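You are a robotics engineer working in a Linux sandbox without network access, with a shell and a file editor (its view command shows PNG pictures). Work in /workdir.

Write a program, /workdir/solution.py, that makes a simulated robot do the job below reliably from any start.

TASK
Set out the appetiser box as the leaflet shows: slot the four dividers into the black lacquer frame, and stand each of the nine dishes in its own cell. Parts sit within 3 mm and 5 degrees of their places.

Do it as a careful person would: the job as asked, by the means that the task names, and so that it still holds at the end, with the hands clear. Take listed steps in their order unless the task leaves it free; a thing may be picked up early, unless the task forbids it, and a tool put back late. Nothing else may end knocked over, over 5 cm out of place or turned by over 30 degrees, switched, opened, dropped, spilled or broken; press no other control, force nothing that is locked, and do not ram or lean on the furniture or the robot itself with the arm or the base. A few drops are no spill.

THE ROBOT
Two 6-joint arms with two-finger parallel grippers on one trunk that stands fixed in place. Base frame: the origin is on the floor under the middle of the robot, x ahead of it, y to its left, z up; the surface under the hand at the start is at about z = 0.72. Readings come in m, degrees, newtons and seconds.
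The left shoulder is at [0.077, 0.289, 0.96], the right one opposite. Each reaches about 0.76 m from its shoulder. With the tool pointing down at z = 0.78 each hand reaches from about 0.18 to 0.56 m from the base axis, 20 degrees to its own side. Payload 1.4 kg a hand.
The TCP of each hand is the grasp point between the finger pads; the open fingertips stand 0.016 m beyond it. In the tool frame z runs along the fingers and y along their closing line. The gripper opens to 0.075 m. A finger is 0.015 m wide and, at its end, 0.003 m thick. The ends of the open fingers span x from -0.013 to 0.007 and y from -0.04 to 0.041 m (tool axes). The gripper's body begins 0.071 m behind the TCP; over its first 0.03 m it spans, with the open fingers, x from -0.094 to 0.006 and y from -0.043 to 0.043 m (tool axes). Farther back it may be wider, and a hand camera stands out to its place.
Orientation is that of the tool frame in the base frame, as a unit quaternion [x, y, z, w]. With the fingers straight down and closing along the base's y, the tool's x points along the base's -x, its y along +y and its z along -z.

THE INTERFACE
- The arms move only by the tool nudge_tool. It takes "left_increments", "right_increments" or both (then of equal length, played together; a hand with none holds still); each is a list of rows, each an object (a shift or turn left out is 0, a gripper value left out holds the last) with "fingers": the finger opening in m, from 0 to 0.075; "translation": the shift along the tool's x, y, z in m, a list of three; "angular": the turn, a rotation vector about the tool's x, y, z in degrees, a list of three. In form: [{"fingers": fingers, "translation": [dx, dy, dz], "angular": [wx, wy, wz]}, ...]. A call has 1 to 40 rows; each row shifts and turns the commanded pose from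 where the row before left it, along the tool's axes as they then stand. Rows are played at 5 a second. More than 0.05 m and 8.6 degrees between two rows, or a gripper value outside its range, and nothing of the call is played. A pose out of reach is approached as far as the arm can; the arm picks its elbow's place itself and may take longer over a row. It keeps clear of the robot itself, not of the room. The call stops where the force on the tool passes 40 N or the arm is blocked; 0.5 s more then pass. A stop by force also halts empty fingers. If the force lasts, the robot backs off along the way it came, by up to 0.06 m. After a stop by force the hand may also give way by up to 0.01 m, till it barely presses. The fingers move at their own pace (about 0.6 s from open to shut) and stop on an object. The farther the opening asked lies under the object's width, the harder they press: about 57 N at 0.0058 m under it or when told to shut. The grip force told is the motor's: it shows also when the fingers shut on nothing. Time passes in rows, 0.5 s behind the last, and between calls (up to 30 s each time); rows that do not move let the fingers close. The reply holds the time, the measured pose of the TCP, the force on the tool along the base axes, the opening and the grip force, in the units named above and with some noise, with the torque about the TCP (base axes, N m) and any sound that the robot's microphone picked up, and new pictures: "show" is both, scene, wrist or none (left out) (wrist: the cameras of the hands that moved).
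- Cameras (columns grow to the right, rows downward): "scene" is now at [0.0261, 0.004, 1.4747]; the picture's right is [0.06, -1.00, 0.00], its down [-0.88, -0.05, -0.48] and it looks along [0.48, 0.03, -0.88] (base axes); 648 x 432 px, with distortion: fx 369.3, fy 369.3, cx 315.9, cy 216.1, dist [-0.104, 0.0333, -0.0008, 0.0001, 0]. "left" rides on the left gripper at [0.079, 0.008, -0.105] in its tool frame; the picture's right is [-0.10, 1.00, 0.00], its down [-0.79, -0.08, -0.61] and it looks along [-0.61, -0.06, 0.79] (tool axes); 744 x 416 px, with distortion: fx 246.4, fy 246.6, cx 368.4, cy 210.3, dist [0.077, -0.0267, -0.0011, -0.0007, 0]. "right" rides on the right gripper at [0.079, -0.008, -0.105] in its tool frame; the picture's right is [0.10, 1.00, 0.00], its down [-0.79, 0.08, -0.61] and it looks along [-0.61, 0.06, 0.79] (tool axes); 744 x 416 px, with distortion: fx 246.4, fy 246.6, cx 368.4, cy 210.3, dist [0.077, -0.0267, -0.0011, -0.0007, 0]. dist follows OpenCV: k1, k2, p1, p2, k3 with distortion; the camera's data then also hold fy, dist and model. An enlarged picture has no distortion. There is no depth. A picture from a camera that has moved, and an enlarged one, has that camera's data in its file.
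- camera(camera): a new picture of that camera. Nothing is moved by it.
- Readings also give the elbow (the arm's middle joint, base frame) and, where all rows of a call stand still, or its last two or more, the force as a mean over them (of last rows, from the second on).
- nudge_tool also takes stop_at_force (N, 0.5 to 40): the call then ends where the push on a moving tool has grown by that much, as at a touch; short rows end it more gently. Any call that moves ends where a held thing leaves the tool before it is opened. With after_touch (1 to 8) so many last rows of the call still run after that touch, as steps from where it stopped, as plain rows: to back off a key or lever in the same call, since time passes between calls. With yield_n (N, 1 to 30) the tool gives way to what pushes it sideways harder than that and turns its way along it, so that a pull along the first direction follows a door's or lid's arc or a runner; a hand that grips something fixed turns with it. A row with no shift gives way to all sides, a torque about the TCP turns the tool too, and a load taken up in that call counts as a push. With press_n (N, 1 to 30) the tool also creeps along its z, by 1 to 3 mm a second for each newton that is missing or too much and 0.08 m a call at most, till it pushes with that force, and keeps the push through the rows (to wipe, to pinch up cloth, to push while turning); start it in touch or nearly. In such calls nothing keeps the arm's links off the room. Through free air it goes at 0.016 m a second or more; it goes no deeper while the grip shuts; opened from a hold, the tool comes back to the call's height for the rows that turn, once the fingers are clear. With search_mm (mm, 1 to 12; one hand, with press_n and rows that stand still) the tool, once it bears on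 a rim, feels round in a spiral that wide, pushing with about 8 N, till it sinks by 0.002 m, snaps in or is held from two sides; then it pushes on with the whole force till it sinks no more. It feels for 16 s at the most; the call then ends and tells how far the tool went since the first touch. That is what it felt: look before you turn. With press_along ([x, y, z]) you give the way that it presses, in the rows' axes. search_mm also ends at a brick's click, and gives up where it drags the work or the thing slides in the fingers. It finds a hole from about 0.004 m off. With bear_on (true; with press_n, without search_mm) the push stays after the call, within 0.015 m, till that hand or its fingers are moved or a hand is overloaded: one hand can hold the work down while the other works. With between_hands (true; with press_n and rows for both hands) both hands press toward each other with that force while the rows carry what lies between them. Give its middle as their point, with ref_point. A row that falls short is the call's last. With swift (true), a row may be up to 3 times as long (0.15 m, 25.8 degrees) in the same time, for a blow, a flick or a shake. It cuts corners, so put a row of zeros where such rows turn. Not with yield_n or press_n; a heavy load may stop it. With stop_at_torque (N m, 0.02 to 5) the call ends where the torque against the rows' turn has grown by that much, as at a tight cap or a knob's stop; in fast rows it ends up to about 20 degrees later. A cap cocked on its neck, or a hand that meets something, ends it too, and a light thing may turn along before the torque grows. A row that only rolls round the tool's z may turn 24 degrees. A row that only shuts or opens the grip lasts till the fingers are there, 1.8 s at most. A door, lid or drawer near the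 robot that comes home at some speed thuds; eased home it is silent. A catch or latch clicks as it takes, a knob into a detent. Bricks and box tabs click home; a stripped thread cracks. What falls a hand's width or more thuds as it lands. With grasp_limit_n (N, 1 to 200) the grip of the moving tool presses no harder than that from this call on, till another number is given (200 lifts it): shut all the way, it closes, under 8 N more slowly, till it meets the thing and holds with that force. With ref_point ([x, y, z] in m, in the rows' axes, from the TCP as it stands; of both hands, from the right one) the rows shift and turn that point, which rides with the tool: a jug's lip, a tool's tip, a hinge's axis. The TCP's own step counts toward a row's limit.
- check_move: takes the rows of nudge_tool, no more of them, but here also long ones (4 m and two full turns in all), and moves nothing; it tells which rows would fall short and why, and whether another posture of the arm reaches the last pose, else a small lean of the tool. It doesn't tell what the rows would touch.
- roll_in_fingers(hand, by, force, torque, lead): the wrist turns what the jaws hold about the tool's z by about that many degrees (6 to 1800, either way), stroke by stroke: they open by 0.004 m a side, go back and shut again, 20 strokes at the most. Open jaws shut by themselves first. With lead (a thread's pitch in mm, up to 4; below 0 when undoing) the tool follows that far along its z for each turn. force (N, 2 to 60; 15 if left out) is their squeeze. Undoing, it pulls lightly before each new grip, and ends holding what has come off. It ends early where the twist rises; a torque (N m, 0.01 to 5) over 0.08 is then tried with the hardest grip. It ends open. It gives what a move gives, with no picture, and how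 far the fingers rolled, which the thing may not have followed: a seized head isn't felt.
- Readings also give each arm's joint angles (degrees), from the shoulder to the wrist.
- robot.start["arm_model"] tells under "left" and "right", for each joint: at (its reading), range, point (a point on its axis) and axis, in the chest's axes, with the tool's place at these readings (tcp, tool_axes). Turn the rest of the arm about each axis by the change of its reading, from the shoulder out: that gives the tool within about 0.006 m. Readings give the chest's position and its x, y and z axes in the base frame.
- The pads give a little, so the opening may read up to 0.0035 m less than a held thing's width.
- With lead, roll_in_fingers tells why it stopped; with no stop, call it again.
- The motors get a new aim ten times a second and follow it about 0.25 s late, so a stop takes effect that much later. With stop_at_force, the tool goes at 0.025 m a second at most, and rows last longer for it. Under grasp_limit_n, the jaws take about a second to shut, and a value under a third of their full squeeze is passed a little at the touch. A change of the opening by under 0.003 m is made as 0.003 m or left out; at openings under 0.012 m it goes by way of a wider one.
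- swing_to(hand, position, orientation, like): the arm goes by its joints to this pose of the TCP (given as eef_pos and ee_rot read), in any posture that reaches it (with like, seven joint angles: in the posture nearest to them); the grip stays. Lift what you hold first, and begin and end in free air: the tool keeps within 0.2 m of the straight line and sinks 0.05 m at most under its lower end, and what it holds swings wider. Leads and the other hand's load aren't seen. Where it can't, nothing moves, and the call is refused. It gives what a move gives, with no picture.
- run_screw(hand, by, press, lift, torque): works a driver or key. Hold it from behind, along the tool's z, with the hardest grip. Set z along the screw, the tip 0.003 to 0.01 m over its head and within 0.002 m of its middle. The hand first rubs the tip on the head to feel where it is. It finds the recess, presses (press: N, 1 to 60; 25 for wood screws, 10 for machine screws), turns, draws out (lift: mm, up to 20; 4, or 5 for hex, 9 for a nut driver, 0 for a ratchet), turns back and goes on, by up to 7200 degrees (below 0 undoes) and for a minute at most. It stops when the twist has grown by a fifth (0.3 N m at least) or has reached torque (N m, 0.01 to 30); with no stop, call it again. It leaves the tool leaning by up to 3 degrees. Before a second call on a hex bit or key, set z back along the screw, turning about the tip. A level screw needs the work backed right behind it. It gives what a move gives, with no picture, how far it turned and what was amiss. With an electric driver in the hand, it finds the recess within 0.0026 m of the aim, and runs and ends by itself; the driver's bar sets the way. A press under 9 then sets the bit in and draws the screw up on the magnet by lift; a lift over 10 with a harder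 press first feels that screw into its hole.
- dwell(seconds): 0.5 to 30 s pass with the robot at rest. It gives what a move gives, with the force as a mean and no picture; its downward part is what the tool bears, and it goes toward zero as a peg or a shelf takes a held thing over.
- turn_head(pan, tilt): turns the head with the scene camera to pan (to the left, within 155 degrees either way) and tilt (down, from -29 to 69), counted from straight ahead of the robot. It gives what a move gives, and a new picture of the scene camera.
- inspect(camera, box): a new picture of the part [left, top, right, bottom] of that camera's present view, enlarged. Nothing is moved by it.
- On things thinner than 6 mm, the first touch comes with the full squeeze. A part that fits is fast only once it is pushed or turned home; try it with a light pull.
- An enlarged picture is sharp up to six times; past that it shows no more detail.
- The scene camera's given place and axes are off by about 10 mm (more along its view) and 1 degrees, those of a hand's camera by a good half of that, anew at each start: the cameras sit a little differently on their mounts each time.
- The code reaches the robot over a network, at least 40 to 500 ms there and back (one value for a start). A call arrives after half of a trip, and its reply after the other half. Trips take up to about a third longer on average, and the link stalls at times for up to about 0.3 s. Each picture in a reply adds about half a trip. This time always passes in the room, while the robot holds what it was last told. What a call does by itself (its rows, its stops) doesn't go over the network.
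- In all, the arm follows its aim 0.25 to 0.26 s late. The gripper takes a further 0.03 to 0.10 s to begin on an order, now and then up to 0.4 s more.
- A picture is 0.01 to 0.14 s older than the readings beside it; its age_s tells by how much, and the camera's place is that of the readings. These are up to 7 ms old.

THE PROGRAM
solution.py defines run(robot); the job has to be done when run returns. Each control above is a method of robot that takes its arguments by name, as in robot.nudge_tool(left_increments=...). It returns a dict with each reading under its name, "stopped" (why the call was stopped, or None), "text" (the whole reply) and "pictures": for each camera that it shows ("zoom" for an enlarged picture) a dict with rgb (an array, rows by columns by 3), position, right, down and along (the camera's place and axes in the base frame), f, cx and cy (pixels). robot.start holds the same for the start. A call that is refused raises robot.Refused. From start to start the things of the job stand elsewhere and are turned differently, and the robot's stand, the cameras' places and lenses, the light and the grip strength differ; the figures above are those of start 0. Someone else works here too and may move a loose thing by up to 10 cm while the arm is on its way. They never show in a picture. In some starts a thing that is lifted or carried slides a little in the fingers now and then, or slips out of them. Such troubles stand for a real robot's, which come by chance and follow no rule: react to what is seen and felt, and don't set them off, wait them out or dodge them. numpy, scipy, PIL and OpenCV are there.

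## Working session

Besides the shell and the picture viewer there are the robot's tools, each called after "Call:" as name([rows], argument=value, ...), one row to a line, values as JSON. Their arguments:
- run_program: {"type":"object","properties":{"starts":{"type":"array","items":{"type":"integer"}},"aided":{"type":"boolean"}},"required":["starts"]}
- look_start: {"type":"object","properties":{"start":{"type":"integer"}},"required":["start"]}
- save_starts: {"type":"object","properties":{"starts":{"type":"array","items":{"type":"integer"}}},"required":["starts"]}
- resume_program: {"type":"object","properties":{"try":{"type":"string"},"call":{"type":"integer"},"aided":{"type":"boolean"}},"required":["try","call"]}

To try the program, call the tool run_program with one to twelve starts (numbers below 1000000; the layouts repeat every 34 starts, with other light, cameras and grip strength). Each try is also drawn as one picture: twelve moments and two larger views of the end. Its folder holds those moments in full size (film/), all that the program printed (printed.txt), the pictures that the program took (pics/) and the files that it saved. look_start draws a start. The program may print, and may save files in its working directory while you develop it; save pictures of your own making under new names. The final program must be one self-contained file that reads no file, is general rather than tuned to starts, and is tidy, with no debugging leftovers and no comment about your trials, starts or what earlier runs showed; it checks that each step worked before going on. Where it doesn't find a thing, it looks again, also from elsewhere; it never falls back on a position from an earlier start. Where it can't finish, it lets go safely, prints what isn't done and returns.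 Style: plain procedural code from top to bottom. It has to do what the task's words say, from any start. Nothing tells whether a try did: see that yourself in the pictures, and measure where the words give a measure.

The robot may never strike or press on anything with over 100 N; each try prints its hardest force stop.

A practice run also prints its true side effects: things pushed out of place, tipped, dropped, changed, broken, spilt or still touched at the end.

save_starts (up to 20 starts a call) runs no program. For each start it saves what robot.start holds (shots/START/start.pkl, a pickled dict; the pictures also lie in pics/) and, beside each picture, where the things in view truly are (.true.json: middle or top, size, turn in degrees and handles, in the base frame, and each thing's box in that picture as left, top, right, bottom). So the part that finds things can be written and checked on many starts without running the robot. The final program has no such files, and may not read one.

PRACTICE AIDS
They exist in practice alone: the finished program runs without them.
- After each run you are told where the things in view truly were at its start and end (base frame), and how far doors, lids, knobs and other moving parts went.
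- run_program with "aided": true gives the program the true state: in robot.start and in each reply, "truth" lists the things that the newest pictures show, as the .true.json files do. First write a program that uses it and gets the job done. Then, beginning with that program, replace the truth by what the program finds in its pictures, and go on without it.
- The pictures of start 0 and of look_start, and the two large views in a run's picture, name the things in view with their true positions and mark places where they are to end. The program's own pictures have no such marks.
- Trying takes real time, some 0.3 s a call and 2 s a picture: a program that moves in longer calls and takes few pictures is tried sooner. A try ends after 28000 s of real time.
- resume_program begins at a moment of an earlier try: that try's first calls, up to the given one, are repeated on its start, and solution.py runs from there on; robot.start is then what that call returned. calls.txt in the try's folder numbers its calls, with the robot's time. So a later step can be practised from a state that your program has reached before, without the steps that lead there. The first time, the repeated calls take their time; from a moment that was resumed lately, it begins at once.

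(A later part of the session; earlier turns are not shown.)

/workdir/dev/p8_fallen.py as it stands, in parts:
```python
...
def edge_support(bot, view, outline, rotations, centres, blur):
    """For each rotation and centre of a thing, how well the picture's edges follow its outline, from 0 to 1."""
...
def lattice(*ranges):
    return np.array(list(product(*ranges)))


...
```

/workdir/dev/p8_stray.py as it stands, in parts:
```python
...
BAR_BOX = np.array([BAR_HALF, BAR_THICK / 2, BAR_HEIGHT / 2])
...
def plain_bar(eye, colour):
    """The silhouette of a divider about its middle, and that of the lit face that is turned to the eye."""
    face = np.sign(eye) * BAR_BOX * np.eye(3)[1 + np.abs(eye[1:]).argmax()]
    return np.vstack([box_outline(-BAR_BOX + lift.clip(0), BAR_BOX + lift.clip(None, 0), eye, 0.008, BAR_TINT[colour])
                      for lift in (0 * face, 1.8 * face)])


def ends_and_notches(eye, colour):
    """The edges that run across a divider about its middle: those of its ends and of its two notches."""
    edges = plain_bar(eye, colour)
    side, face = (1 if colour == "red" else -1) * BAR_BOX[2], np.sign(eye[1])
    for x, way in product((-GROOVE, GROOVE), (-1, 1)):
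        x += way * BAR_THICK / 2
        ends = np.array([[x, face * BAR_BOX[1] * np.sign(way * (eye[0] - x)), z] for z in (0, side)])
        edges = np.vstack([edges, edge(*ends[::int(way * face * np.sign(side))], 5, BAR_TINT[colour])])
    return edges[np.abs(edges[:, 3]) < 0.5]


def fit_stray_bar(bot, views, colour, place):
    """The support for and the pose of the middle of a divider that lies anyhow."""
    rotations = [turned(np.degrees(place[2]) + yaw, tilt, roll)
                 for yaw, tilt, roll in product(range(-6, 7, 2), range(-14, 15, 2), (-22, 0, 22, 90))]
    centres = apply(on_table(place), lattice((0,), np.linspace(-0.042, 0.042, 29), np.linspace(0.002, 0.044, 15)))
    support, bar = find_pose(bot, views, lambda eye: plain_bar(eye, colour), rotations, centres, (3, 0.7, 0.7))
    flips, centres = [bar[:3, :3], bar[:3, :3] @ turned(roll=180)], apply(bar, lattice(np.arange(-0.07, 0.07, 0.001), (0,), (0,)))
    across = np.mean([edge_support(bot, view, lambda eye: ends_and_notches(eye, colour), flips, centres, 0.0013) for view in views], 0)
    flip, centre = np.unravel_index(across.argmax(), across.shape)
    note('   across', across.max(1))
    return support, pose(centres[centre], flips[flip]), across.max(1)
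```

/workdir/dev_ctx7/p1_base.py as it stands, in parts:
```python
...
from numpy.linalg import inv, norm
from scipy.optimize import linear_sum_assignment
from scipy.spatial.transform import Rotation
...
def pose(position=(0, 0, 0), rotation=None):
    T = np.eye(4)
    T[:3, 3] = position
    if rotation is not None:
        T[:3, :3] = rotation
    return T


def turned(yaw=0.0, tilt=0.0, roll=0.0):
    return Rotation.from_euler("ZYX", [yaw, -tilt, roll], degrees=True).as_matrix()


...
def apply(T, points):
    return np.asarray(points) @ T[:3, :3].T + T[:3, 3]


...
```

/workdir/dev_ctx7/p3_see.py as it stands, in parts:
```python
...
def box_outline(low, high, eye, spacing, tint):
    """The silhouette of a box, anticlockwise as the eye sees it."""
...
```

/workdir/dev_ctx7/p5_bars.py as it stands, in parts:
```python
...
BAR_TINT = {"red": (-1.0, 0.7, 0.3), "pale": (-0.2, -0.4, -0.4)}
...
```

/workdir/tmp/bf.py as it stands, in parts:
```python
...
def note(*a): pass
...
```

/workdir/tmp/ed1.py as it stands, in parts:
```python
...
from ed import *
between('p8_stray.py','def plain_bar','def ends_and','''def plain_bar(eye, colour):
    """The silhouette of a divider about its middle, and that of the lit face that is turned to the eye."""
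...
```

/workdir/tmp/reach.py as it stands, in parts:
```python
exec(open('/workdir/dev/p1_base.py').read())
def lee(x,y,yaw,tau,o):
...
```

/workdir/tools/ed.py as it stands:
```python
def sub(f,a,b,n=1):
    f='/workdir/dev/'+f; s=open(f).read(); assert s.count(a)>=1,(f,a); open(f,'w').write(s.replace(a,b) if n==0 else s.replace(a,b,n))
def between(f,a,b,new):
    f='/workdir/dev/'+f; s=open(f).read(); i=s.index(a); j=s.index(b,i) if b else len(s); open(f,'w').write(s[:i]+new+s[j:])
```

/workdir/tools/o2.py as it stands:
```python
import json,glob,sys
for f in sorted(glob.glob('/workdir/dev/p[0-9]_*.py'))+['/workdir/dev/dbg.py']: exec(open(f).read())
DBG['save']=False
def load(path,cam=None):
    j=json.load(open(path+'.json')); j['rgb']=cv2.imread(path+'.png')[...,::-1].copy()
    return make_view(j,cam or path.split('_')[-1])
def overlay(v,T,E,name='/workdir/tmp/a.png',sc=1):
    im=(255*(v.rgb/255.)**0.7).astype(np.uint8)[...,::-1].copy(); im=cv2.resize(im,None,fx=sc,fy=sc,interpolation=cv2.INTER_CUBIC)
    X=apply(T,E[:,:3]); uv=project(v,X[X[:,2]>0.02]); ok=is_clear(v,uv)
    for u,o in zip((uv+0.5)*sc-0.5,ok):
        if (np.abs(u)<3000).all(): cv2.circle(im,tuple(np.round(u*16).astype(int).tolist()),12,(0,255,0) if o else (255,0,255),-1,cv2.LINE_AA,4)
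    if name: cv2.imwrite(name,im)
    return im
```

```bash
cd /workdir && cat dev/p9_main.py dev/dbg.py dev/e12.py dev/e20.py
```

```text
# ---------------------------------------------------------------- looking over the table

HEAD_TURNS = ((0, 58), (-22, 52), (22, 52), (0, 68))


def travel(bot, hand, goal, fingers=None):
    """Takes the hand up, then over the things on the table."""
    here = tool_now(bot, hand)
    raised = [shifted(T, max(0.0, TABLE + 0.11 - T[2, 3]) * UP) for T in (here, goal)]
    move(bot, hand, raised[0])
    move(bot, hand, raised[1], goal, step=0.045, fingers=None if hand == bot.bar_hand else fingers)


def park(bot, hand):
    rest = tool_pose([0.22, 0.45 * SIDE[hand], 1.0], 20 * SIDE[hand])
    if norm(tool_now(bot, hand)[:3, 3] - rest[:3, 3]) > 0.04:
        travel(bot, hand, rest, 0.075)
    if hand in bot.adrift:
        swing_home(bot, hand)


def turn_head(bot, turn):
    if bot.head != turn:
        bot.reply, bot.head = bot.robot.turn_head(pan=turn[0], tilt=turn[1]), turn
    return look(bot, "scene")


def table_views(bot):
    """Pictures of the table: from the head in several turns, then from each hand."""
    for turn in HEAD_TURNS:
        yield turn_head(bot, turn)
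    for hand, side in SIDE.items():
        for out, yaw in side * np.array([(25, -65), (15, 15), (-45, -45)]):
            travel(bot, hand, tool_pose(np.r_[ARM_BASE[hand] + 0.36 * turned(out)[:2, 0], 0.98], yaw), 0.075)
            yield look(bot, hand)
        park(bot, hand)


def locate_frame(bot, view):
    """Looks for the frame where it was, then wherever the picture shows a dark square."""
    if bot.area is not None and see_frame(bot, [view, look_at(bot, view.camera, frame_corners(bot))], share=0.62):
        return True
    place = find_frame(bot, view)
    if place is None:
        return False
    if bot.seated:
        place[2] += np.pi / 2 * np.round((bot.state[FRAME][2] - place[2]) / (np.pi / 2))
    assume(bot, FRAME, place, [0.012, 0.012, 0.05])
    return see_frame(bot, [view, look_at(bot, view.camera, frame_corners(bot))])


def add_finds(bot, view):
    """Adds the dishes and racked dividers that are still missing; tells whether all are found now."""
    for foot in (0.0, FRAME_FLOOR):
        for name, (spot, _) in find_dishes(bot, view, foot).items():
            apart = all(norm(spot - at) > 0.035 for at in bot.dishes.values())
            if apart and foot_height(bot, spot) == foot and name not in bot.fallen:
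                bot.dishes.setdefault(name, spot)
    racked = [colour for colour, _, _ in SLOTS[len(bot.seated) + holds_bar(bot):]]
    for colour in BAR_TINT:
        bot.bars[colour] = max(bot.bars[colour], find_bars(bot, view, colour)[:racked.count(colour)], key=len)
    return len(bot.dishes) + len(bot.fallen) == len(CELLS) and sum(map(len, bot.bars.values())) == len(racked)


def survey(bot):
    """Finds everything anew, looking from one place after another until nothing is missing."""
    for hand in SIDE:
        park(bot, hand)
    bot.cov[MOUNT["scene"], MOUNT["scene"]] += spread(0.003, 0.05)
    bot.dishes, bot.bars, frame_seen = {}, {colour: [] for colour in BAR_TINT}, False
    for view in table_views(bot):
        frame_seen = frame_seen or locate_frame(bot, view)
        complete = frame_seen and add_finds(bot, view)
        if complete:
            break
    note('   survey', view.camera, bot.head, len(bot.dishes), [len(b) for b in bot.bars.values()], bot.state[FRAME])
    if not frame_seen:
        raise Trouble("the frame is not to be seen")
    for hand in SIDE:
        park(bot, hand)
    if view.camera != "scene" or bot.head != HEAD_TURNS[0]:
        view = turn_head(bot, HEAD_TURNS[0])
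    if not bot.seated and not bot.rack:
        bot.rack = [place for places in bot.bars.values() for place in places]
    if bot.area is None:
        things = np.vstack([*bot.dishes.values(), frame_corners(bot)[:, :2], *[place[:2] for place in bot.rack]])
        bot.table_edge = find_table_edge(bot, view, things[:, 0].min() - 0.01)
        bot.area = np.array([[bot.table_edge + 0.06, things[:, 1].min() - 0.1], things.max(0) + [0.04, 0.1]])
    bot.bare |= find_bare_table(bot, view)
    if complete and not bot.fallen:
        bot.before = view


def take_stock(bot):
    """Surveys the table and sets right what has fallen."""
    for _ in range(8):
        survey(bot)
        lost = [name for name in CELLS if name not in bot.dishes]
        if not lost or bot.before is None:
            return
        rescue_dish(bot, lost[0])
    raise Trouble("a fallen dish won't stand up")


def calibration_poses(hand, centre):
    out, side = centre - ARM_BASE[hand], SIDE[hand]
    for aside, swing, short, height, lean in ((0, 0, 0.15, 0.21, 60), (15, -45, 0.07, 0.15, 50), (-4, 35, 0.07, 0.15, 50)):
        spot = ARM_BASE[hand] + min(norm(out) - short, 0.47) * turned(heading(out) + aside * side)[:2, 0]
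        tilt = lean - heading([norm(centre - spot) + 0.24, height + 0.05])
        yield tool_pose(np.r_[spot, TABLE + height], heading(out) + swing * side, tilt, -swing * side / 5)


def calibrate_arm(bot, hand):
    """Looks at the frame from several sides, which tells how far off the arm's readings are."""
    seen = 0
    for T in calibration_poses(hand, bot.state[FRAME][:2]):
        travel(bot, hand, T, 0.075)
        view = look(bot, hand)
        calibrate_fingers(bot, view)
        seen += see_frame(bot, [view, look_at(bot, hand, frame_corners(bot), 25)])
    park(bot, hand)
    if seen < 2:
        raise Trouble(f"the {hand} hand's camera does not find the frame")
    bot.calibrated.add(hand)


# ---------------------------------------------------------------- the job

SETBACKS, CORRECTIONS, TOLERANCE = 15, 3, 0.003


def new_bot(robot):
    """All that is known of the robot and the table."""
    state, cov = first_belief()
    lens = {camera: make_view(picture, camera) for camera, picture in robot.start["pictures"].items()}
    command = {hand: read_pose(robot.start, hand) for hand in SIDE}
    bot = SimpleNamespace(
        robot=robot, reply=robot.start, state=state, cov=cov, lens=lens, command=command, adrift=set(SIDE), head=None,
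        mount={hand: inv(command[hand]) @ lens[hand].pose for hand in SIDE},
        last_look={hand: lens[hand].pose for hand in SIDE}, calibrated=set(), grasp=np.eye(4),
        table_edge=None, area=None, bare=np.zeros(GRID.shape[:2], bool), before=None, rack=[], bars={}, bar_hand=None, bar_from=None, seated=[],
        dishes={}, fallen=set(), corrections=dict.fromkeys(CELLS, 0), standing=set())
    for hand in SIDE:
        calibrate_fingers(bot, lens[hand])
    return bot


def bring_frame(bot):
    """Draws the frame to where both hands reach all of it, moving dishes that are in its way."""
    for _ in range(12):
        inside = [name for name, spot in bot.dishes.items() if foot_height(bot, spot)]
        if bot.seated or bot.bar_hand or (within_reach(bot.state[FRAME]) and not inside):
            return
        way, blocking = plan_drag(bot)
        blocking = inside + blocking
        note('== frame', bot.state[FRAME], blocking)
        if blocking:
            put_aside(bot, blocking[0], swept(way))
        else:
            drag_frame(bot, way)
        take_stock(bot)
    raise Trouble("the frame is still out of reach")


def dish_miss(bot, name):
    """The way from the middle of its cell to a dish as the head sees it, or None if it is not in there."""
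    if name not in bot.dishes:
        raise Trouble(f"the {name} dish is not to be seen")
    if norm(bot.dishes[name] - cell_spot(bot, name)) > 0.02:
        return None
    assume(bot, TARGET, np.r_[bot.dishes[name], 0], [0.003, 0.003, 0.001])
    if not see_standing_dish(bot, "scene", FRAME_FLOOR):
        hand = nearer_hand(bot.dishes[name])
        examine(bot, hand, name)
        see_frame(bot, [look(bot, hand)])
        park(bot, hand)
    note('   HEAD', name, mm(np.r_[(bot.state[TARGET][:2] - cell_spot(bot, name)) @ on_table(bot.state[FRAME])[:2, :2], 0]), true_miss(bot, name))
    return bot.state[TARGET][:2] - cell_spot(bot, name)


def serve_dish(bot, name):
    """Works on a dish until it is seen to stand in its place; tells whether anything had to be moved."""
    bot.standing.discard(name)
    for moves in range(8):
        miss, corrections = dish_miss(bot, name), bot.corrections[name]
        if miss is not None and norm(miss) < TOLERANCE * (0.67 + 0.3 * min(corrections / CORRECTIONS, 1)):
            bot.standing.add(name)
            return moves > 0
        note('==', name, bot.state[FRAME])
        bot.corrections[name] += miss is not None
        set_dish(bot, name, -0.4 * miss if miss is not None and norm(miss) < 0.004 else np.zeros(2))
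        take_stock(bot)
    raise Trouble(f"the {name} dish won't stand in its place")


def do_job(bot):
    """Goes on from wherever the job stands, in the leaflet's order."""
    take_stock(bot)
    for hand in SIDE:
        if hand not in bot.calibrated:
            calibrate_arm(bot, hand)
            take_stock(bot)
    bring_frame(bot)
    for slot in SLOTS[len(bot.seated):]:
        note('== bar', slot, bot.state[FRAME])
        set_bar(bot, slot)
        take_stock(bot)
    for _ in range(6):
        if not any([serve_dish(bot, name) for name in CELLS]):
            return
    raise Trouble("the dishes won't stay in their places")


def set_down(bot, hand):
    """Lowers what the hand holds until it touches something."""
    here = tool_now(bot, hand)
    with suppress(Trouble):
        move(bot, hand, shifted(here, (TABLE + 0.02 - here[2, 3]) * UP), step=0.005, stop_at_force=8)


def back_off(bot):
    """Opens each hand, unless it has a divider, and raises it."""
    if not holds_bar(bot):
        bot.bar_hand = None
    for hand in SIDE:
        with suppress(Trouble, bot.robot.Refused):
            if holds_dish(bot, hand):
                set_down(bot, hand)
            if hand != bot.bar_hand:
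                grip(bot, hand, min(max(opening(bot, hand) + 0.011, 0.024), 0.075))
            here = tool_now(bot, hand)
            move(bot, hand, shifted(here, max(0.0, TABLE + 0.11 - here[2, 3]) * UP), step=0.01)


def give_up(bot):
    """Puts down a held divider, clears the hands and tells what is left."""
    if holds_bar(bot):
        with suppress(Trouble, bot.robot.Refused):
            rack_bar(bot, bot.bar_hand)
    if holds_bar(bot):
        set_down(bot, bot.bar_hand)
    bot.bar_hand = None
    back_off(bot)
    for hand in SIDE:
        with suppress(Trouble, bot.robot.Refused):
            park(bot, hand)
    left = [f"a {colour} divider" for colour, _, _ in SLOTS[len(bot.seated):]]
    print("Not done:", ", ".join(left + [f"the {name} dish" for name in CELLS if name not in bot.standing]))


def run(robot):
    bot = new_bot(robot)
    for _ in range(SETBACKS):
        try:
            do_job(bot)
            print("The four dividers are in and the nine dishes stand in their cells.")
            return
        except (Trouble, robot.Refused) as trouble:
            print("Setback:", trouble)
            keep_case(bot)
            back_off(bot)
    give_up(bot)
import pickle,sys
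np.set_printoptions(precision=4,suppress=True,linewidth=170)
DBG={'n':0,'save':True,'keep':True,'log':None,'short':[]}
def note(*a):
    if DBG['log'] is None: print(*a)
    else: print(*a,file=DBG['log'],flush=True)
def debug(views,fit,outline,surprise,guess,expected,jump,spans):
    f=sys._getframe(2); tag=f.f_code.co_name
    if tag=='see_dish': tag=f.f_back.f_code.co_name
    tag=tag[4:]+'_'+views[0].camera[0]
    DBG['n']+=1
    if DBG.get('say',1): note(f"   [{DBG['n']}] {tag} found={fit.found} share={fit.share:.2f} surprise={surprise[0]:.1f}/{surprise[1]:.1f}")
    if not DBG['save']: return
    E=outline(inv(fit.pose)[:3,3])
    if DBG.get('keep') and (fit.share<0.62 or surprise[1]>4): pickle.dump(dict(views=[{k:(cv2.imencode('.png',x)[1] if k in('rgb','hidden') else x) for k,x in vars(v).items() if k!='tone'} for v in views],E=E,guess=guess,expected=expected,jump=jump,spans=spans,fit=vars(fit)),open(f"f{DBG['n']:03d}_{tag}.pkl",'wb'))
    for i,v in enumerate(views):
        im=(255*(v.rgb/255.)**0.7).astype(np.uint8)[...,::-1].copy()
        X=apply(fit.pose,E[:,:3]); uv=project(v,X[X[:,2]>0.02]); ok=is_clear(v,uv)
        for u,o in zip(uv,ok):
            if (np.abs(u)<2000).all(): cv2.circle(im,tuple(np.round(u*16).astype(int).tolist()),12,(0,255,0) if o else (255,0,255),-1,cv2.LINE_AA,4)
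        cv2.imwrite(f"d{DBG['n']:03d}_{tag}{i}.jpg",im,[cv2.IMWRITE_JPEG_QUALITY,80])
def truth(r,name): return [t for t in r['truth'] if name in t['name']]
def mm(p): return np.r_[np.array(p[:3])*1000,p[3:]].round(2)
class Proxy:
    def __init__(s,r): s.r=r; s.n=0; s.start=r.start; s.Refused=r.Refused
    def __getattr__(s,k):
        def call(**a):
            s.n+=1; f=sys._getframe(1); names=[]
            while f and len(names)<5: names.append(f.f_code.co_name); f=f.f_back
            r=getattr(s.r,k)(**a)
            if 'truth' in r: s.truth=r['truth']
            if k=='nudge_tool':
                h='left' if 'left_increments' in a else 'right'
                extra=[l for l in r['text'].split('\n') if l and not l.startswith(('time_s','left_','right_','chest','head pan','left joints allow','right joints allow','stopped in'))]
                note(f"      #{s.n} {r['time_s']}s {h[0]} {[n for n in names if n not in('play','move','carry','<genexpr>','<listcomp>')][:2]} {len(a[h+'_increments'])} p={r[h+'_eef_pos']} w={r[h+'_width']} g={r[h+'_finger_force']} F={r[h+'_ft_force']}",'STOP '+str(r['stopped']) if r['stopped'] else '','TEXT '+' '.join(extra) if extra else '')
            return r
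        return call
def true_things(bot): return {t['name']:t for t in getattr(bot.robot,'truth',[])}
def true_miss(bot,name):
    t=true_things(bot); f=t.get('lacquer frame'); d=t.get(name+' dish')
    if not f or not d: return ''
    yaw=np.degrees(bot.state[FRAME][2]); yaw+=wrapped(f['yaw']-yaw,90)
    return 'TRUE '+str((1000*((np.array(d['centre'])-f['centre'])[:2]@turned(yaw)[:2,:2]-CELLS[name])).round(1))
def pack(v): return {k:(cv2.imencode('.png',x)[1] if k in('rgb','hidden') else x) for k,x in vars(v).items() if k!='tone'}
def unpack(d):
    d=dict(d); d['rgb']=cv2.imdecode(d['rgb'],1); d['hidden']=cv2.imdecode(d['hidden'],0)
    d['tone']=cv2.GaussianBlur(np.sqrt(d['rgb'].astype(np.float32)+4),(0,0),0.7); return SimpleNamespace(**d)
def freeze(bot):
    d={k:v for k,v in vars(bot).items() if k not in('robot','lens','before','reply')}
    d['lens']={c:pack(v) for c,v in bot.lens.items()}; d['reply']={k:v for k,v in bot.reply.items() if k!='pictures'}
    d['before']=pack(bot.before) if getattr(bot,'before',None) else None
    return pickle.loads(pickle.dumps(d))
def thaw(d,robot=None):
    bot=SimpleNamespace(**d); bot.robot=robot; bot.lens={c:unpack(v) for c,v in d['lens'].items()}
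    bot.before=unpack(d['before']) if d['before'] else None
    return bot
def revive(robot,seated):
    r=robot.dwell(seconds=0.5); r['pictures']={c:robot.camera(camera=c)['pictures'][c] for c in ('left','right','scene')}
    robot.start=r; bot=new_bot(robot); bot.seated=SLOTS[:seated]; back_off(bot)
    for hand in SIDE: park(bot,hand)
    v=turn_head(bot,HEAD_TURNS[0]); bot.dishes={}; bot.bars={c:[] for c in BAR_TINT}
    bot.seated=[]; bot.state[FRAME]=find_frame(bot,v); loosen(bot,FRAME,[.012,.012,.05]); bot.seated=SLOTS[:seated]
    add_finds(bot,v); locate_frame(bot,v)
    for hand in SIDE: calibrate_arm(bot,hand)
    return bot
def keep_case(bot):
    n=getattr(bot.robot,'n',0); pickle.dump(freeze(bot),open(f'bot{n}.pkl','wb')); note('CASE',n)
def resumed(robot,cases):
    """cases: list of (run dir, call); picks the one whose time matches"""
    for d,n in cases:
        f=pickle.load(open(f'/workdir/runs/{d}/bot{n}.pkl','rb'))
        if abs(f['reply']['time_s']-robot.start['time_s'])<3 and norm(np.subtract(f['reply']['left_eef_pos'],robot.start['left_eef_pos']))<0.02:
            bot=thaw(f,robot); bot.reply=robot.start
            if not hasattr(bot,'area'):
                bot.area=np.array([[0.27,-0.55],[0.68,0.55]]); bare=np.zeros(GRID.shape[:2],np.uint8)
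                for p in bot.bare: bare|=(np.abs(GRID-p)<0.011).all(2)
                bot.bare=bare>0
            for k,v in NEW.items():
                if not hasattr(bot,k): setattr(bot,k,v)
            return bot
    raise SystemExit('no case')
NEW={'fallen':set()}
def keep_views(bot,views,spot):
    DBG['n']+=1; pickle.dump(dict(bot=freeze(bot),spot=spot,views=[[None,pack(v)] for v in views],truth=getattr(bot.robot,'truth',None)),open(f"case{DBG['n']:03d}.pkl",'wb'))
def all_cases():
    import glob
    return [(f.split('/')[-2],int(f.split('bot')[-1][:-4])) for f in sorted(glob.glob('/workdir/runs/*/bot*.pkl'))]
job=run
def run(robot):
    global print
    DBG['log']=open('log.txt','w'); plain=print; proxy=Proxy(robot)
    def both(*a,**k):
        plain(*[str(x)[:70] for x in a],**k)
        if 'file' not in k:
            plain('PRINT',*a,file=DBG['log'],flush=True)
            plain('TRUTH',[(t['name'],t['centre'],t['yaw'],t['tilt']) for t in getattr(proxy,'truth',[])],file=DBG['log'],flush=True)
    def quiet(*a,**k):
        if 'file' in k: plain(*a,**k)
        else: both(*a,**k)
    print=quiet
    job(proxy)
def run(robot):
    DBG['log']=open('log.txt','w'); DBG['save']=False; proxy=Proxy(robot); bot=new_bot(proxy)
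    rng=np.random.default_rng(int(1e4*robot.start['left_eef_pos'][0]))
    take_stock(bot); calibrate_arm(bot,'left'); take_stock(bot)
    order=list(rng.permutation(4)); racked={c:sorted(b,key=lambda m:m[1]) for c,b in bot.bars.items()}
    for k in order:
        slot=SLOTS[k]; colour=slot[0]; hand='left'
        bot.before=turn_head(bot,HEAD_TURNS[0])
        try:
            middle=racked[colour].pop(0); take_bar(bot,hand,colour,middle)
            start=held_now(bot,hand); f=rng.choice([0.04,0.1,rng.uniform(0.1,1),rng.uniform(0.1,1)])
            place=bot.state[FRAME].copy(); place[:2]=np.minimum(place[:2],[0.43,1]); goal=on_table(place)@pose(rotation=turned(slot[1]))@pose([-BAR_HALF+0.01,slot[2],FRAME_FLOOR+0.063],turned(0,10))
            goals=[g@inv(in_hand(bot,bot.state)) for g in (goal,)]
            cmds=commands_for(bot,hand,goals,0.03); n=max(1,int(round(f*len(cmds))))
            rows,last=as_rows(bot.command[hand],cmds[:n]); rows[max(0,n-2)]['fingers']=0.03
            bot.reply=proxy.nudge_tool(left_increments=rows); bot.command[hand]=last
        except (Trouble,robot.Refused) as t: print('bench',str(t)[:60]); f=-1
        where=held_now(bot,hand); back_off(bot); bot.bar_hand=None; park(bot,hand)
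        head=turn_head(bot,HEAD_TURNS[0]); T=[t for t in proxy.truth if t['name']==colour+' divider']
        old=getattr(bot,'old',None) or [t for t in robot.start['truth'] if 'divider' in t['name']]
        t=max(T,key=lambda t:min([norm(np.subtract(t['centre'],o['centre'])) for o in old]+[1])); bot.old=[t for t in proxy.truth if 'divider' in t['name']]
        print(colour,round(f,2),t['centre'],t['yaw'],t['tilt'])
        spot=np.array(t['centre'][:2]); out=spot-ARM_BASE[hand]; views=[]; frozen=freeze(bot)
        tilt=np.clip((norm(out)-0.44)*190,0,30); over=ARM_BASE[hand]+min(norm(out),0.605)*out/norm(out)
        for swing in (0,-70,70):
            P=tool_pose(np.r_[over-0.02*turned(heading(out)+swing)[:2,0],TABLE+0.16],heading(out)+swing,tilt)
            if leeway(hand,P)>0 and can_reach(bot,hand,P):
                travel(bot,hand,P,0.075); v=look(bot,hand)
                z=look_at(bot,hand,apply(on_table(np.r_[spot,np.radians(t['yaw'])]),box_corners([-0.125,-0.025,0],[0.125,0.025,0.05])))
                views.append([pack(v),pack(z)])
        pickle.dump(dict(bot=frozen,head=pack(head),colour=colour,where=where,views=views,truth=t),open(f'bar{k}.pkl','wb'))
        park(bot,hand)
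```

```bash
cd /workdir && cat tmp/bf.py; cat tmp/fd2.py; cat tools/ed.py; nproc
```

```text
exec(open('/workdir/tools/o2.py').read())
import time, multiprocessing as mp
cv2.setNumThreads(1)
def note(*a): pass
def one(f):
    global turn_head
    c=pickle.load(open(f,'rb')); bot=thaw(c['bot']); head=unpack(c['head']); t=c['truth']
    turn_head=lambda bot,turn: head
    place,score=find_stray_bar(bot,c['colour'])
    off=np.array(t['centre'])-np.r_[place[:2],0]
    s=f"{f[14:17]}{f[-5]} {c['colour']:4} tilt {t['tilt']:3} strip {score:.2f} off {(1000*off[:2]).round()} {wrapped(np.degrees(place[2])-t['yaw'],180):.0f}"
    if len(sys.argv)>1:
        if score<0.25 or norm(off[:2])>0.1: place=np.r_[t['centre'][:2],np.radians(t['yaw'])]+[-0.01,0,0]
        views=[unpack(v[1]) for v in c['views']]; t0=time.time()
        sup,T,ac=fit_stray_bar(bot,views,c['colour'],place)
        s+=f" | {len(views)} sup {sup:.2f} d {(1000*(np.array(t['centre'])-T[:3,3])).round()} yaw {wrapped(heading(T[:,0])-t['yaw'],180):.0f} tilt {np.degrees(np.arccos(T[2,2])):.0f} across {ac.round(2)} {time.time()-t0:.0f}s"
        ims=[]
        for v in views:
            X=inv(true_camera(bot,bot.state,v))@T; ims.append(cv2.resize(overlay(v,X,np.vstack([g(inv(X)[:3,3],c['colour']) for g in (plain_bar,ends_and_notches)]),None),(496,277),interpolation=cv2.INTER_AREA))
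        while len(ims)<3: ims.append(0*ims[0])
        cv2.imwrite(f'tmp/bar_{f[14:17]}{f[-5]}.png',np.hstack(ims))
    return s
with mp.Pool(2) as p:
    for s in p.map(one,sorted(glob.glob('runs/043_*/bar*.pkl'))): print(s)
exec(open('/workdir/tools/o2.py').read())
import time
rows=[]
for d in sys.argv[1:]:
    c=pickle.load(open(d,'rb')); bot=thaw(c['bot']); views=[unpack(v[1]) for v in c['views'][:3]]
    t=time.time(); s,T=fit_fallen_dish(bot,views,c['spot'],180); print(d,round(s,2),T[:3,3],c['spot'],T[:3,2],round(time.time()-t,1))
    ims=[]
    for v in views:
        X=inv(true_camera(bot,bot.state,v))@T; ims.append(cv2.resize(overlay(v,X,bowl_outline(inv(X)[:3,3]),None),(496,277),interpolation=cv2.INTER_AREA))
    rows.append(np.hstack(ims))
cv2.imwrite('tmp/a.png',np.vstack(rows))
def sub(f,a,b,n=1):
    f='/workdir/dev/'+f; s=open(f).read(); assert s.count(a)>=1,(f,a); open(f,'w').write(s.replace(a,b) if n==0 else s.replace(a,b,n))
def between(f,a,b,new):
    f='/workdir/dev/'+f; s=open(f).read(); i=s.index(a); j=s.index(b,i) if b else len(s); open(f,'w').write(s[:i]+new+s[j:])
2
```

```bash
cd /workdir && cp -r dev dev_ctx8 && python3 - <<'E'
import sys; sys.path.insert(0,'tools')
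from ed import *
sub('p8_stray.py','''    edges = plain_bar(eye, colour)
    side''','''    edges = box_outline(-BAR_BOX, BAR_BOX, eye, 0.008, BAR_TINT[colour])
    side''')
E
sed -i "s/c\['spot'\],180)/c['spot'],False)/" tmp/fd2.py
cat tools/o2.py | head -20; OMP_NUM_THREADS=1 python3 tmp/bf.py fit; ls runs/042_start204/case*.pkl
```

```text
import json,glob,sys
for f in sorted(glob.glob('/workdir/dev/p[0-9]_*.py'))+['/workdir/dev/dbg.py']: exec(open(f).read())
DBG['save']=False
def load(path,cam=None):
    j=json.load(open(path+'.json')); j['rgb']=cv2.imread(path+'.png')[...,::-1].copy()
    return make_view(j,cam or path.split('_')[-1])
def overlay(v,T,E,name='/workdir/tmp/a.png',sc=1):
    im=(255*(v.rgb/255.)**0.7).astype(np.uint8)[...,::-1].copy(); im=cv2.resize(im,None,fx=sc,fy=sc,interpolation=cv2.INTER_CUBIC)
    X=apply(T,E[:,:3]); uv=project(v,X[X[:,2]>0.02]); ok=is_clear(v,uv)
    for u,o in zip((uv+0.5)*sc-0.5,ok):
        if (np.abs(u)<3000).all(): cv2.circle(im,tuple(np.round(u*16).astype(int).tolist()),12,(0,255,0) if o else (255,0,255),-1,cv2.LINE_AA,4)
    if name: cv2.imwrite(name,im)
    return im
2060 red  tilt   8 strip 1.00 off [-8. -6.] -3 | 3 sup 0.31 d [  2. -11.  -2.] yaw 1 tilt 11 across [0.18 0.14] 8s
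2061 red  tilt  21 strip 0.33 off [ 3. -0.] 0 | 3 sup 0.41 d [ 8. -9. -1.] yaw -0 tilt 21 across [0.26 0.22] 8s
2062 pale tilt   0 strip 0.30 off [-29. 242.] -40 | 3 sup 0.48 d [  8. -10.  -7.] yaw 0 tilt 159 across [0.2 0.2] 8s
2063 pale tilt   0 strip 0.51 off [-11. -36.] 0 | 3 sup 0.35 d [ -7. -15.  -4.] yaw 0 tilt 165 across [0.18 0.19] 8s
2070 red  tilt  82 strip 1.00 off [-0. -2.] 3 | 3 sup 0.48 d [ 8. -2.  1.] yaw 1 tilt 91 across [0.18 0.11] 8s
2071 red  tilt 105 strip 1.00 off [-2. -6.] -3 | 3 sup 0.52 d [ 6. -7. -2.] yaw 0 tilt 98 across [0.23 0.15] 8s
2072 pale tilt   0 strip 0.21 off [ 38. 296.] 54 | 3 sup 0.53 d [ 9. -5. -2.] yaw 0 tilt 159 across [0.15 0.15] 8s
2073 pale tilt 100 strip 0.99 off [ 1. -8.] 0 | 3 sup 0.53 d [ 9. -3.  1.] yaw 0 tilt 100 across [0.12 0.16] 8s
2120 red  tilt  21 strip 0.30 off [-2. 10.] 2 | 3 sup 0.38 d [ 5. -0.  2.] yaw -0 tilt 21 across [0.31 0.26] 8s
2121 red  tilt  27 strip 0.79 off [-0.  7.] 1 | 3 sup 0.43 d [ 5. -1.  3.] yaw 0 tilt 25 across [0.29 0.24] 7s
2122 pale tilt   0 strip 0.16 off [41.  4.] 2 | 3 sup 0.49 d [7. 3. 2.] yaw 0 tilt 157 across [0.16 0.17] 8s
2123 pale tilt   0 strip 0.13 off [ -0. 104.] 4 | 3 sup 0.41 d [ 8. -6.  6.] yaw -0 tilt 158 across [0.14 0.15] 8s
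2130 red  tilt   0 strip 0.08 off [ -2. 420.] 16 | 3 sup 0.46 d [ 16. -13.  -2.] yaw 0 tilt 18 across [0.16 0.15] 8s
2131 red  tilt  94 strip 1.00 off [ 11. -13.] 2 | 3 sup 0.56 d [ 15. -18.  -0.] yaw -0 tilt 101 across [0.18 0.29] 8s
2132 pale tilt  21 strip 0.66 off [  8. -22.] 0 | 3 sup 0.56 d [  9. -20.  -3.] yaw 1 tilt 20 across [0.21 0.2 ] 8s
2133 pale tilt  90 strip 1.00 off [ 12. -19.] 1 | 3 sup 0.56 d [ 15. -19.  -3.] yaw 1 tilt 88 across [0.19 0.1 ] 8s
2140 red  tilt  89 strip 1.00 off [-13.   1.] 1 | 3 sup 0.64 d [-4.  2. -3.] yaw -0 tilt 90 across [0.34 0.23] 8s
2141 red  tilt   0 strip 0.09 off [-90. 306.] 58 | 3 sup 0.41 d [0. 0. 0.] yaw -0 tilt 5 across [0.23 0.21] 7s
2142 pale tilt   4 strip 0.74 off [-61.   9.] 0 | 3 sup 0.40 d [-1.  1. -2.] yaw 0 tilt 3 across [0.15 0.13] 7s
2143 pale tilt   0 strip 0.19 off [-106.  378.] -12 | 3 sup 0.43 d [ 1. -3.  0.] yaw -0 tilt 2 across [0.13 0.13] 7s
2150 red  tilt  98 strip 0.98 off [-0. -6.] 2 | 3 sup 0.46 d [  6. -11.  -2.] yaw 1 tilt 92 across [0.13 0.24] 8s
2151 red  tilt  90 strip 0.99 off [  9. -12.] 1 | 3 sup 0.55 d [  7. -11.  -5.] yaw 0 tilt 88 across [0.14 0.19] 8s
2152 pale tilt  90 strip 1.00 off [  6. -14.] 1 | 3 sup 0.55 d [  4. -13.  -4.] yaw 1 tilt 89 across [0.28 0.16] 8s
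2153 pale tilt  90 strip 0.93 off [ -0. -16.] -1 | 3 sup 0.52 d [  7. -15.  -2.] yaw 1 tilt 88 across [0.13 0.3 ] 8s
2160 red  tilt   0 strip 0.09 off [-132.  410.] -82 | 3 sup 0.38 d [-8. -0.  0.] yaw -1 tilt 4 across [0.2 0.2] 7s
2161 red  tilt  95 strip 1.00 off [-11.   1.] 2 | 3 sup 0.54 d [-8. -1. -2.] yaw -2 tilt 92 across [0.15 0.22] 7s
2162 pale tilt   0 strip 0.16 off [-144.  426.] 16 | 3 sup 0.48 d [-10.   2.  -3.] yaw -1 tilt 160 across [0.16 0.17] 8s
2163 pale tilt  90 strip 0.99 off [-5. -2.] -1 | 3 sup 0.54 d [-6. -6. -2.] yaw -1 tilt 88 across [0.2 0.1] 8s
2170 red  tilt  83 strip 1.00 off [-4.  3.] -5 | 3 sup 0.54 d [ 3. -0.  2.] yaw 0 tilt 101 across [0.2  0.17] 7s
2171 red  tilt   0 strip 0.99 off [-2.  2.] 1 | 3 sup 0.46 d [-2.  4.  2.] yaw 0 tilt 1 across [0.27 0.24] 7s
2172 pale tilt   0 strip 0.25 off [33.  3.] 0 | 3 sup 0.44 d [32. -3. -2.] yaw 0 tilt 177 across [0.14 0.14] 7s
2173 pale tilt  90 strip 1.00 off [-15.   3.] 2 | 3 sup 0.36 d [-28.  11.  -2.] yaw 0 tilt 159 across [0.12 0.12] 8s
runs/042_start204/case006.pkl
runs/042_start204/case012.pkl
runs/042_start204/case018.pkl
runs/042_start204/case020.pkl
runs/042_start204/case026.pkl
runs/042_start204/case028.pkl
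runs/042_start204/case034.pkl
runs/042_start204/case040.pkl
runs/042_start204/case046.pkl
runs/042_start204/case052.pkl
runs/042_start204/case058.pkl
runs/042_start204/case060.pkl
runs/042_start204/case061.pkl
runs/042_start204/case062.pkl
runs/042_start204/case063.pkl
runs/042_start204/case065.pkl
runs/042_start204/case066.pkl
runs/042_start204/case067.pkl
runs/042_start204/case068.pkl
```

```bash
cd /workdir && python3 -c "
import cv2,numpy as np
cv2.imwrite('tmp/a.png',np.vstack([cv2.imread(f'tmp/bar_{k}.png') for k in ('2173','2170','2073','2151')]))"; OMP_NUM_THREADS=1 python3 tmp/fd2.py runs/042_start204/case0{46,58,60,65,66}.pkl 2>&1 | grep -v poses; python3 -c "
import cv2,numpy as np
cv2.imwrite('tmp/b.png',np.vstack([cv2.imread(f'tmp/bar_{k}.png') for k in ('2173','2170','2073','2151')]))"
```

```text
runs/042_start204/case046.pkl 0.59 [0.5033 0.224  0.7495] [0.52 0.23] [ 0.2725  0.1142 -0.9553] 10.3
runs/042_start204/case058.pkl 0.51 [0.4933 0.3428 0.7586] [0.518 0.354] [ 0.1563 -0.122  -0.9801] 10.0
runs/042_start204/case060.pkl 0.5 [0.5211 0.3782 0.7557] [0.552 0.392] [ 0.6895  0.724  -0.0207] 9.9
runs/042_start204/case065.pkl 0.53 [0.52   0.3789 0.7573] [0.552 0.392] [ 0.6876  0.7261 -0.0062] 9.7
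runs/042_start204/case066.pkl 0.36 [ 0.4115 -0.0328  0.7784] [ 0.38  -0.034] [-0.9899 -0.0207 -0.14  ] 9.8
```

View /workdir/tmp/b.png

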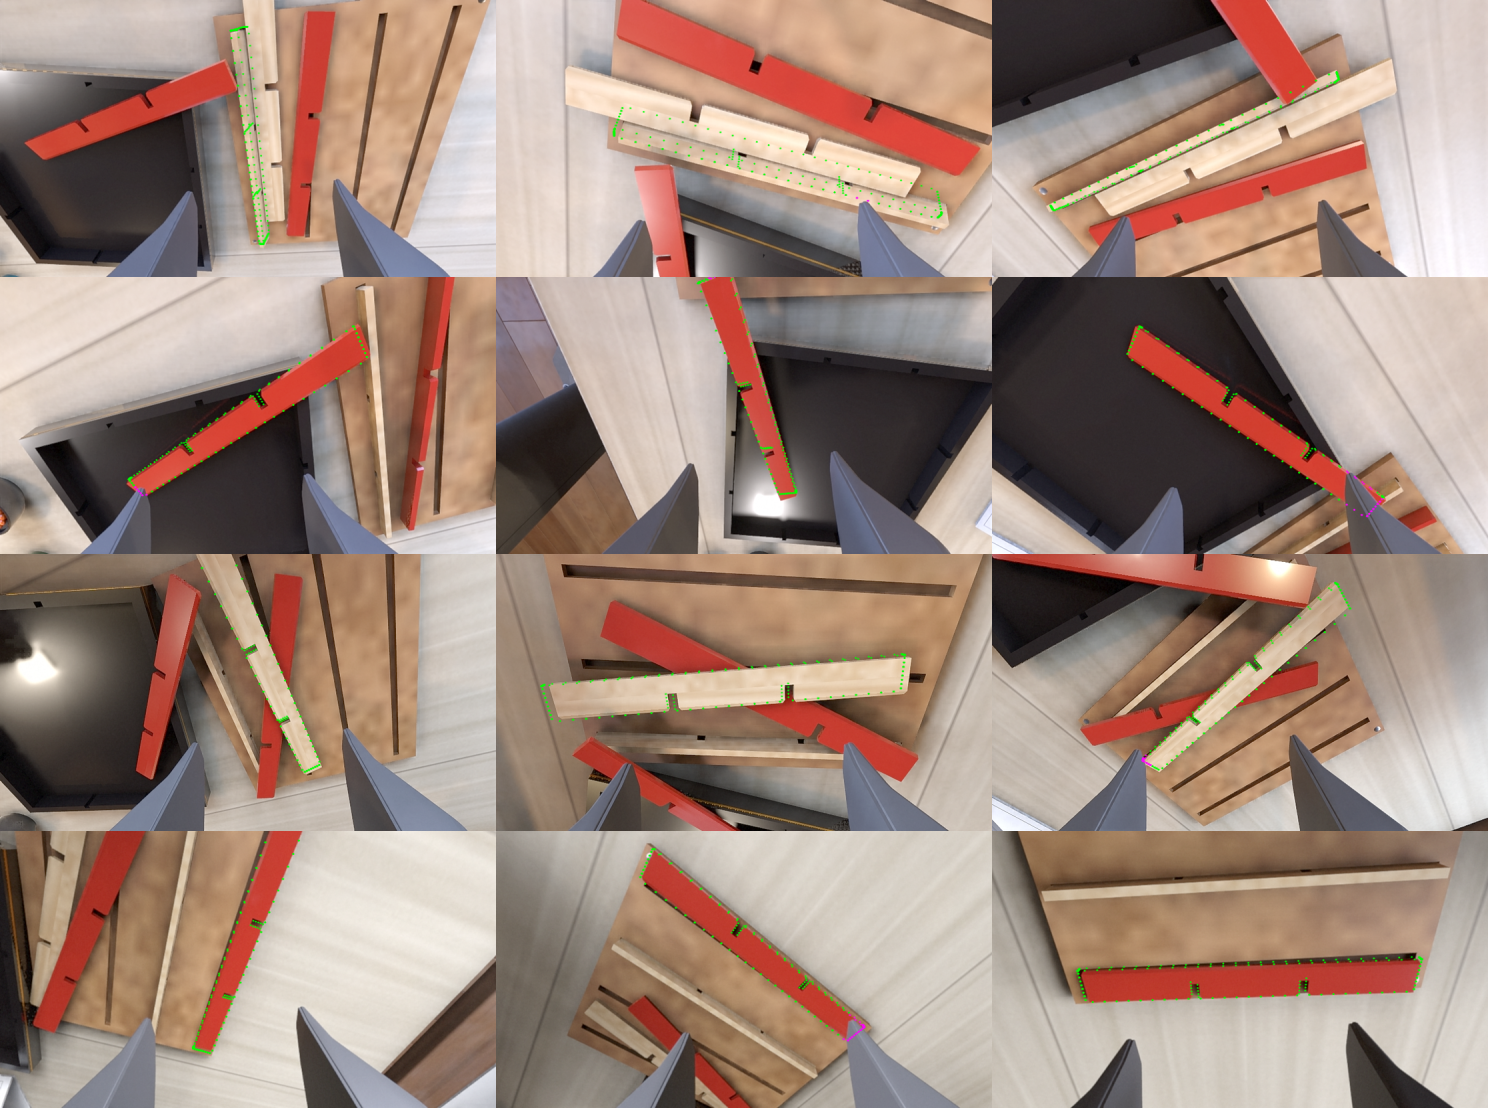

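```bash
cd /workdir && python3 - <<'E'
import sys; sys.path.insert(0,'tools')
from ed import *
between('p8_stray.py','    flips, centres = [bar',None,'''    flips, centres = [bar[:3, :3], bar[:3, :3] @ turned(roll=180)], apply(bar, lattice(np.arange(-0.07, 0.07, 0.001), (0,), (0,)))
    across = np.array([edge_support(bot, view, lambda eye: ends_and_notches(eye, colour), flips, centres, 0.001) for view in views])
    across = (0.1 * across + maximum_filter1d(across, 7)).mean(0)
    flip, centre = np.unravel_index(across.argmax(), across.shape)
    note('   across', across.max(1))
    return support, pose(centres[centre], flips[flip]), across.max(1)
''')
sub('p1_base.py','from scipy.optimize','from scipy.ndimage import maximum_filter1d\nfrom scipy.optimize')
E
OMP_NUM_THREADS=1 python3 tmp/bf.py fit | awk '$4>60' | cut -c1-20,52-
```

```text
2070 red  tilt  82 sup 0.48 d [ 7. -1.  1.] yaw 1 tilt 91 across [0.25 0.16] 8s
2071 red  tilt 105 ssup 0.52 d [ 6. -7. -2.] yaw 0 tilt 98 across [0.31 0.2 ] 8s
2073 pale tilt 100 sup 0.53 d [ 8. -3.  1.] yaw 0 tilt 100 across [0.16 0.25] 8s
2131 red  tilt  94 s sup 0.56 d [ 15. -18.  -0.] yaw -0 tilt 101 across [0.26 0.42] 8s
2133 pale tilt  90 s sup 0.56 d [ 15. -19.  -3.] yaw 1 tilt 88 across [0.32 0.18] 8s
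2140 red  tilt  89 s sup 0.64 d [-4.  2. -3.] yaw -0 tilt 90 across [0.52 0.34] 8s
2150 red  tilt  98 sup 0.46 d [  6. -11.  -2.] yaw 1 tilt 92 across [0.2  0.34] 8s
2151 red  tilt  90 s sup 0.55 d [  8. -11.  -5.] yaw 0 tilt 88 across [0.16 0.25] 8s
2152 pale tilt  90 s sup 0.55 d [  4. -13.  -4.] yaw 1 tilt 89 across [0.37 0.23] 8s
2153 pale tilt  90 s3 sup 0.52 d [  7. -15.  -2.] yaw 1 tilt 88 across [0.19 0.38] 8s
2161 red  tilt  95 s sup 0.54 d [-8. -1. -2.] yaw -2 tilt 92 across [0.23 0.3 ] 8s
2163 pale tilt  90 ssup 0.54 d [-6. -6. -2.] yaw -1 tilt 88 across [0.36 0.2 ] 8s
2170 red  tilt  83 ssup 0.54 d [ 3. -0.  2.] yaw 0 tilt 101 across [0.29 0.24] 8s
2173 pale tilt  90 s sup 0.36 d [-29.  11.  -2.] yaw 0 tilt 159 across [0.17 0.18] 8s
```

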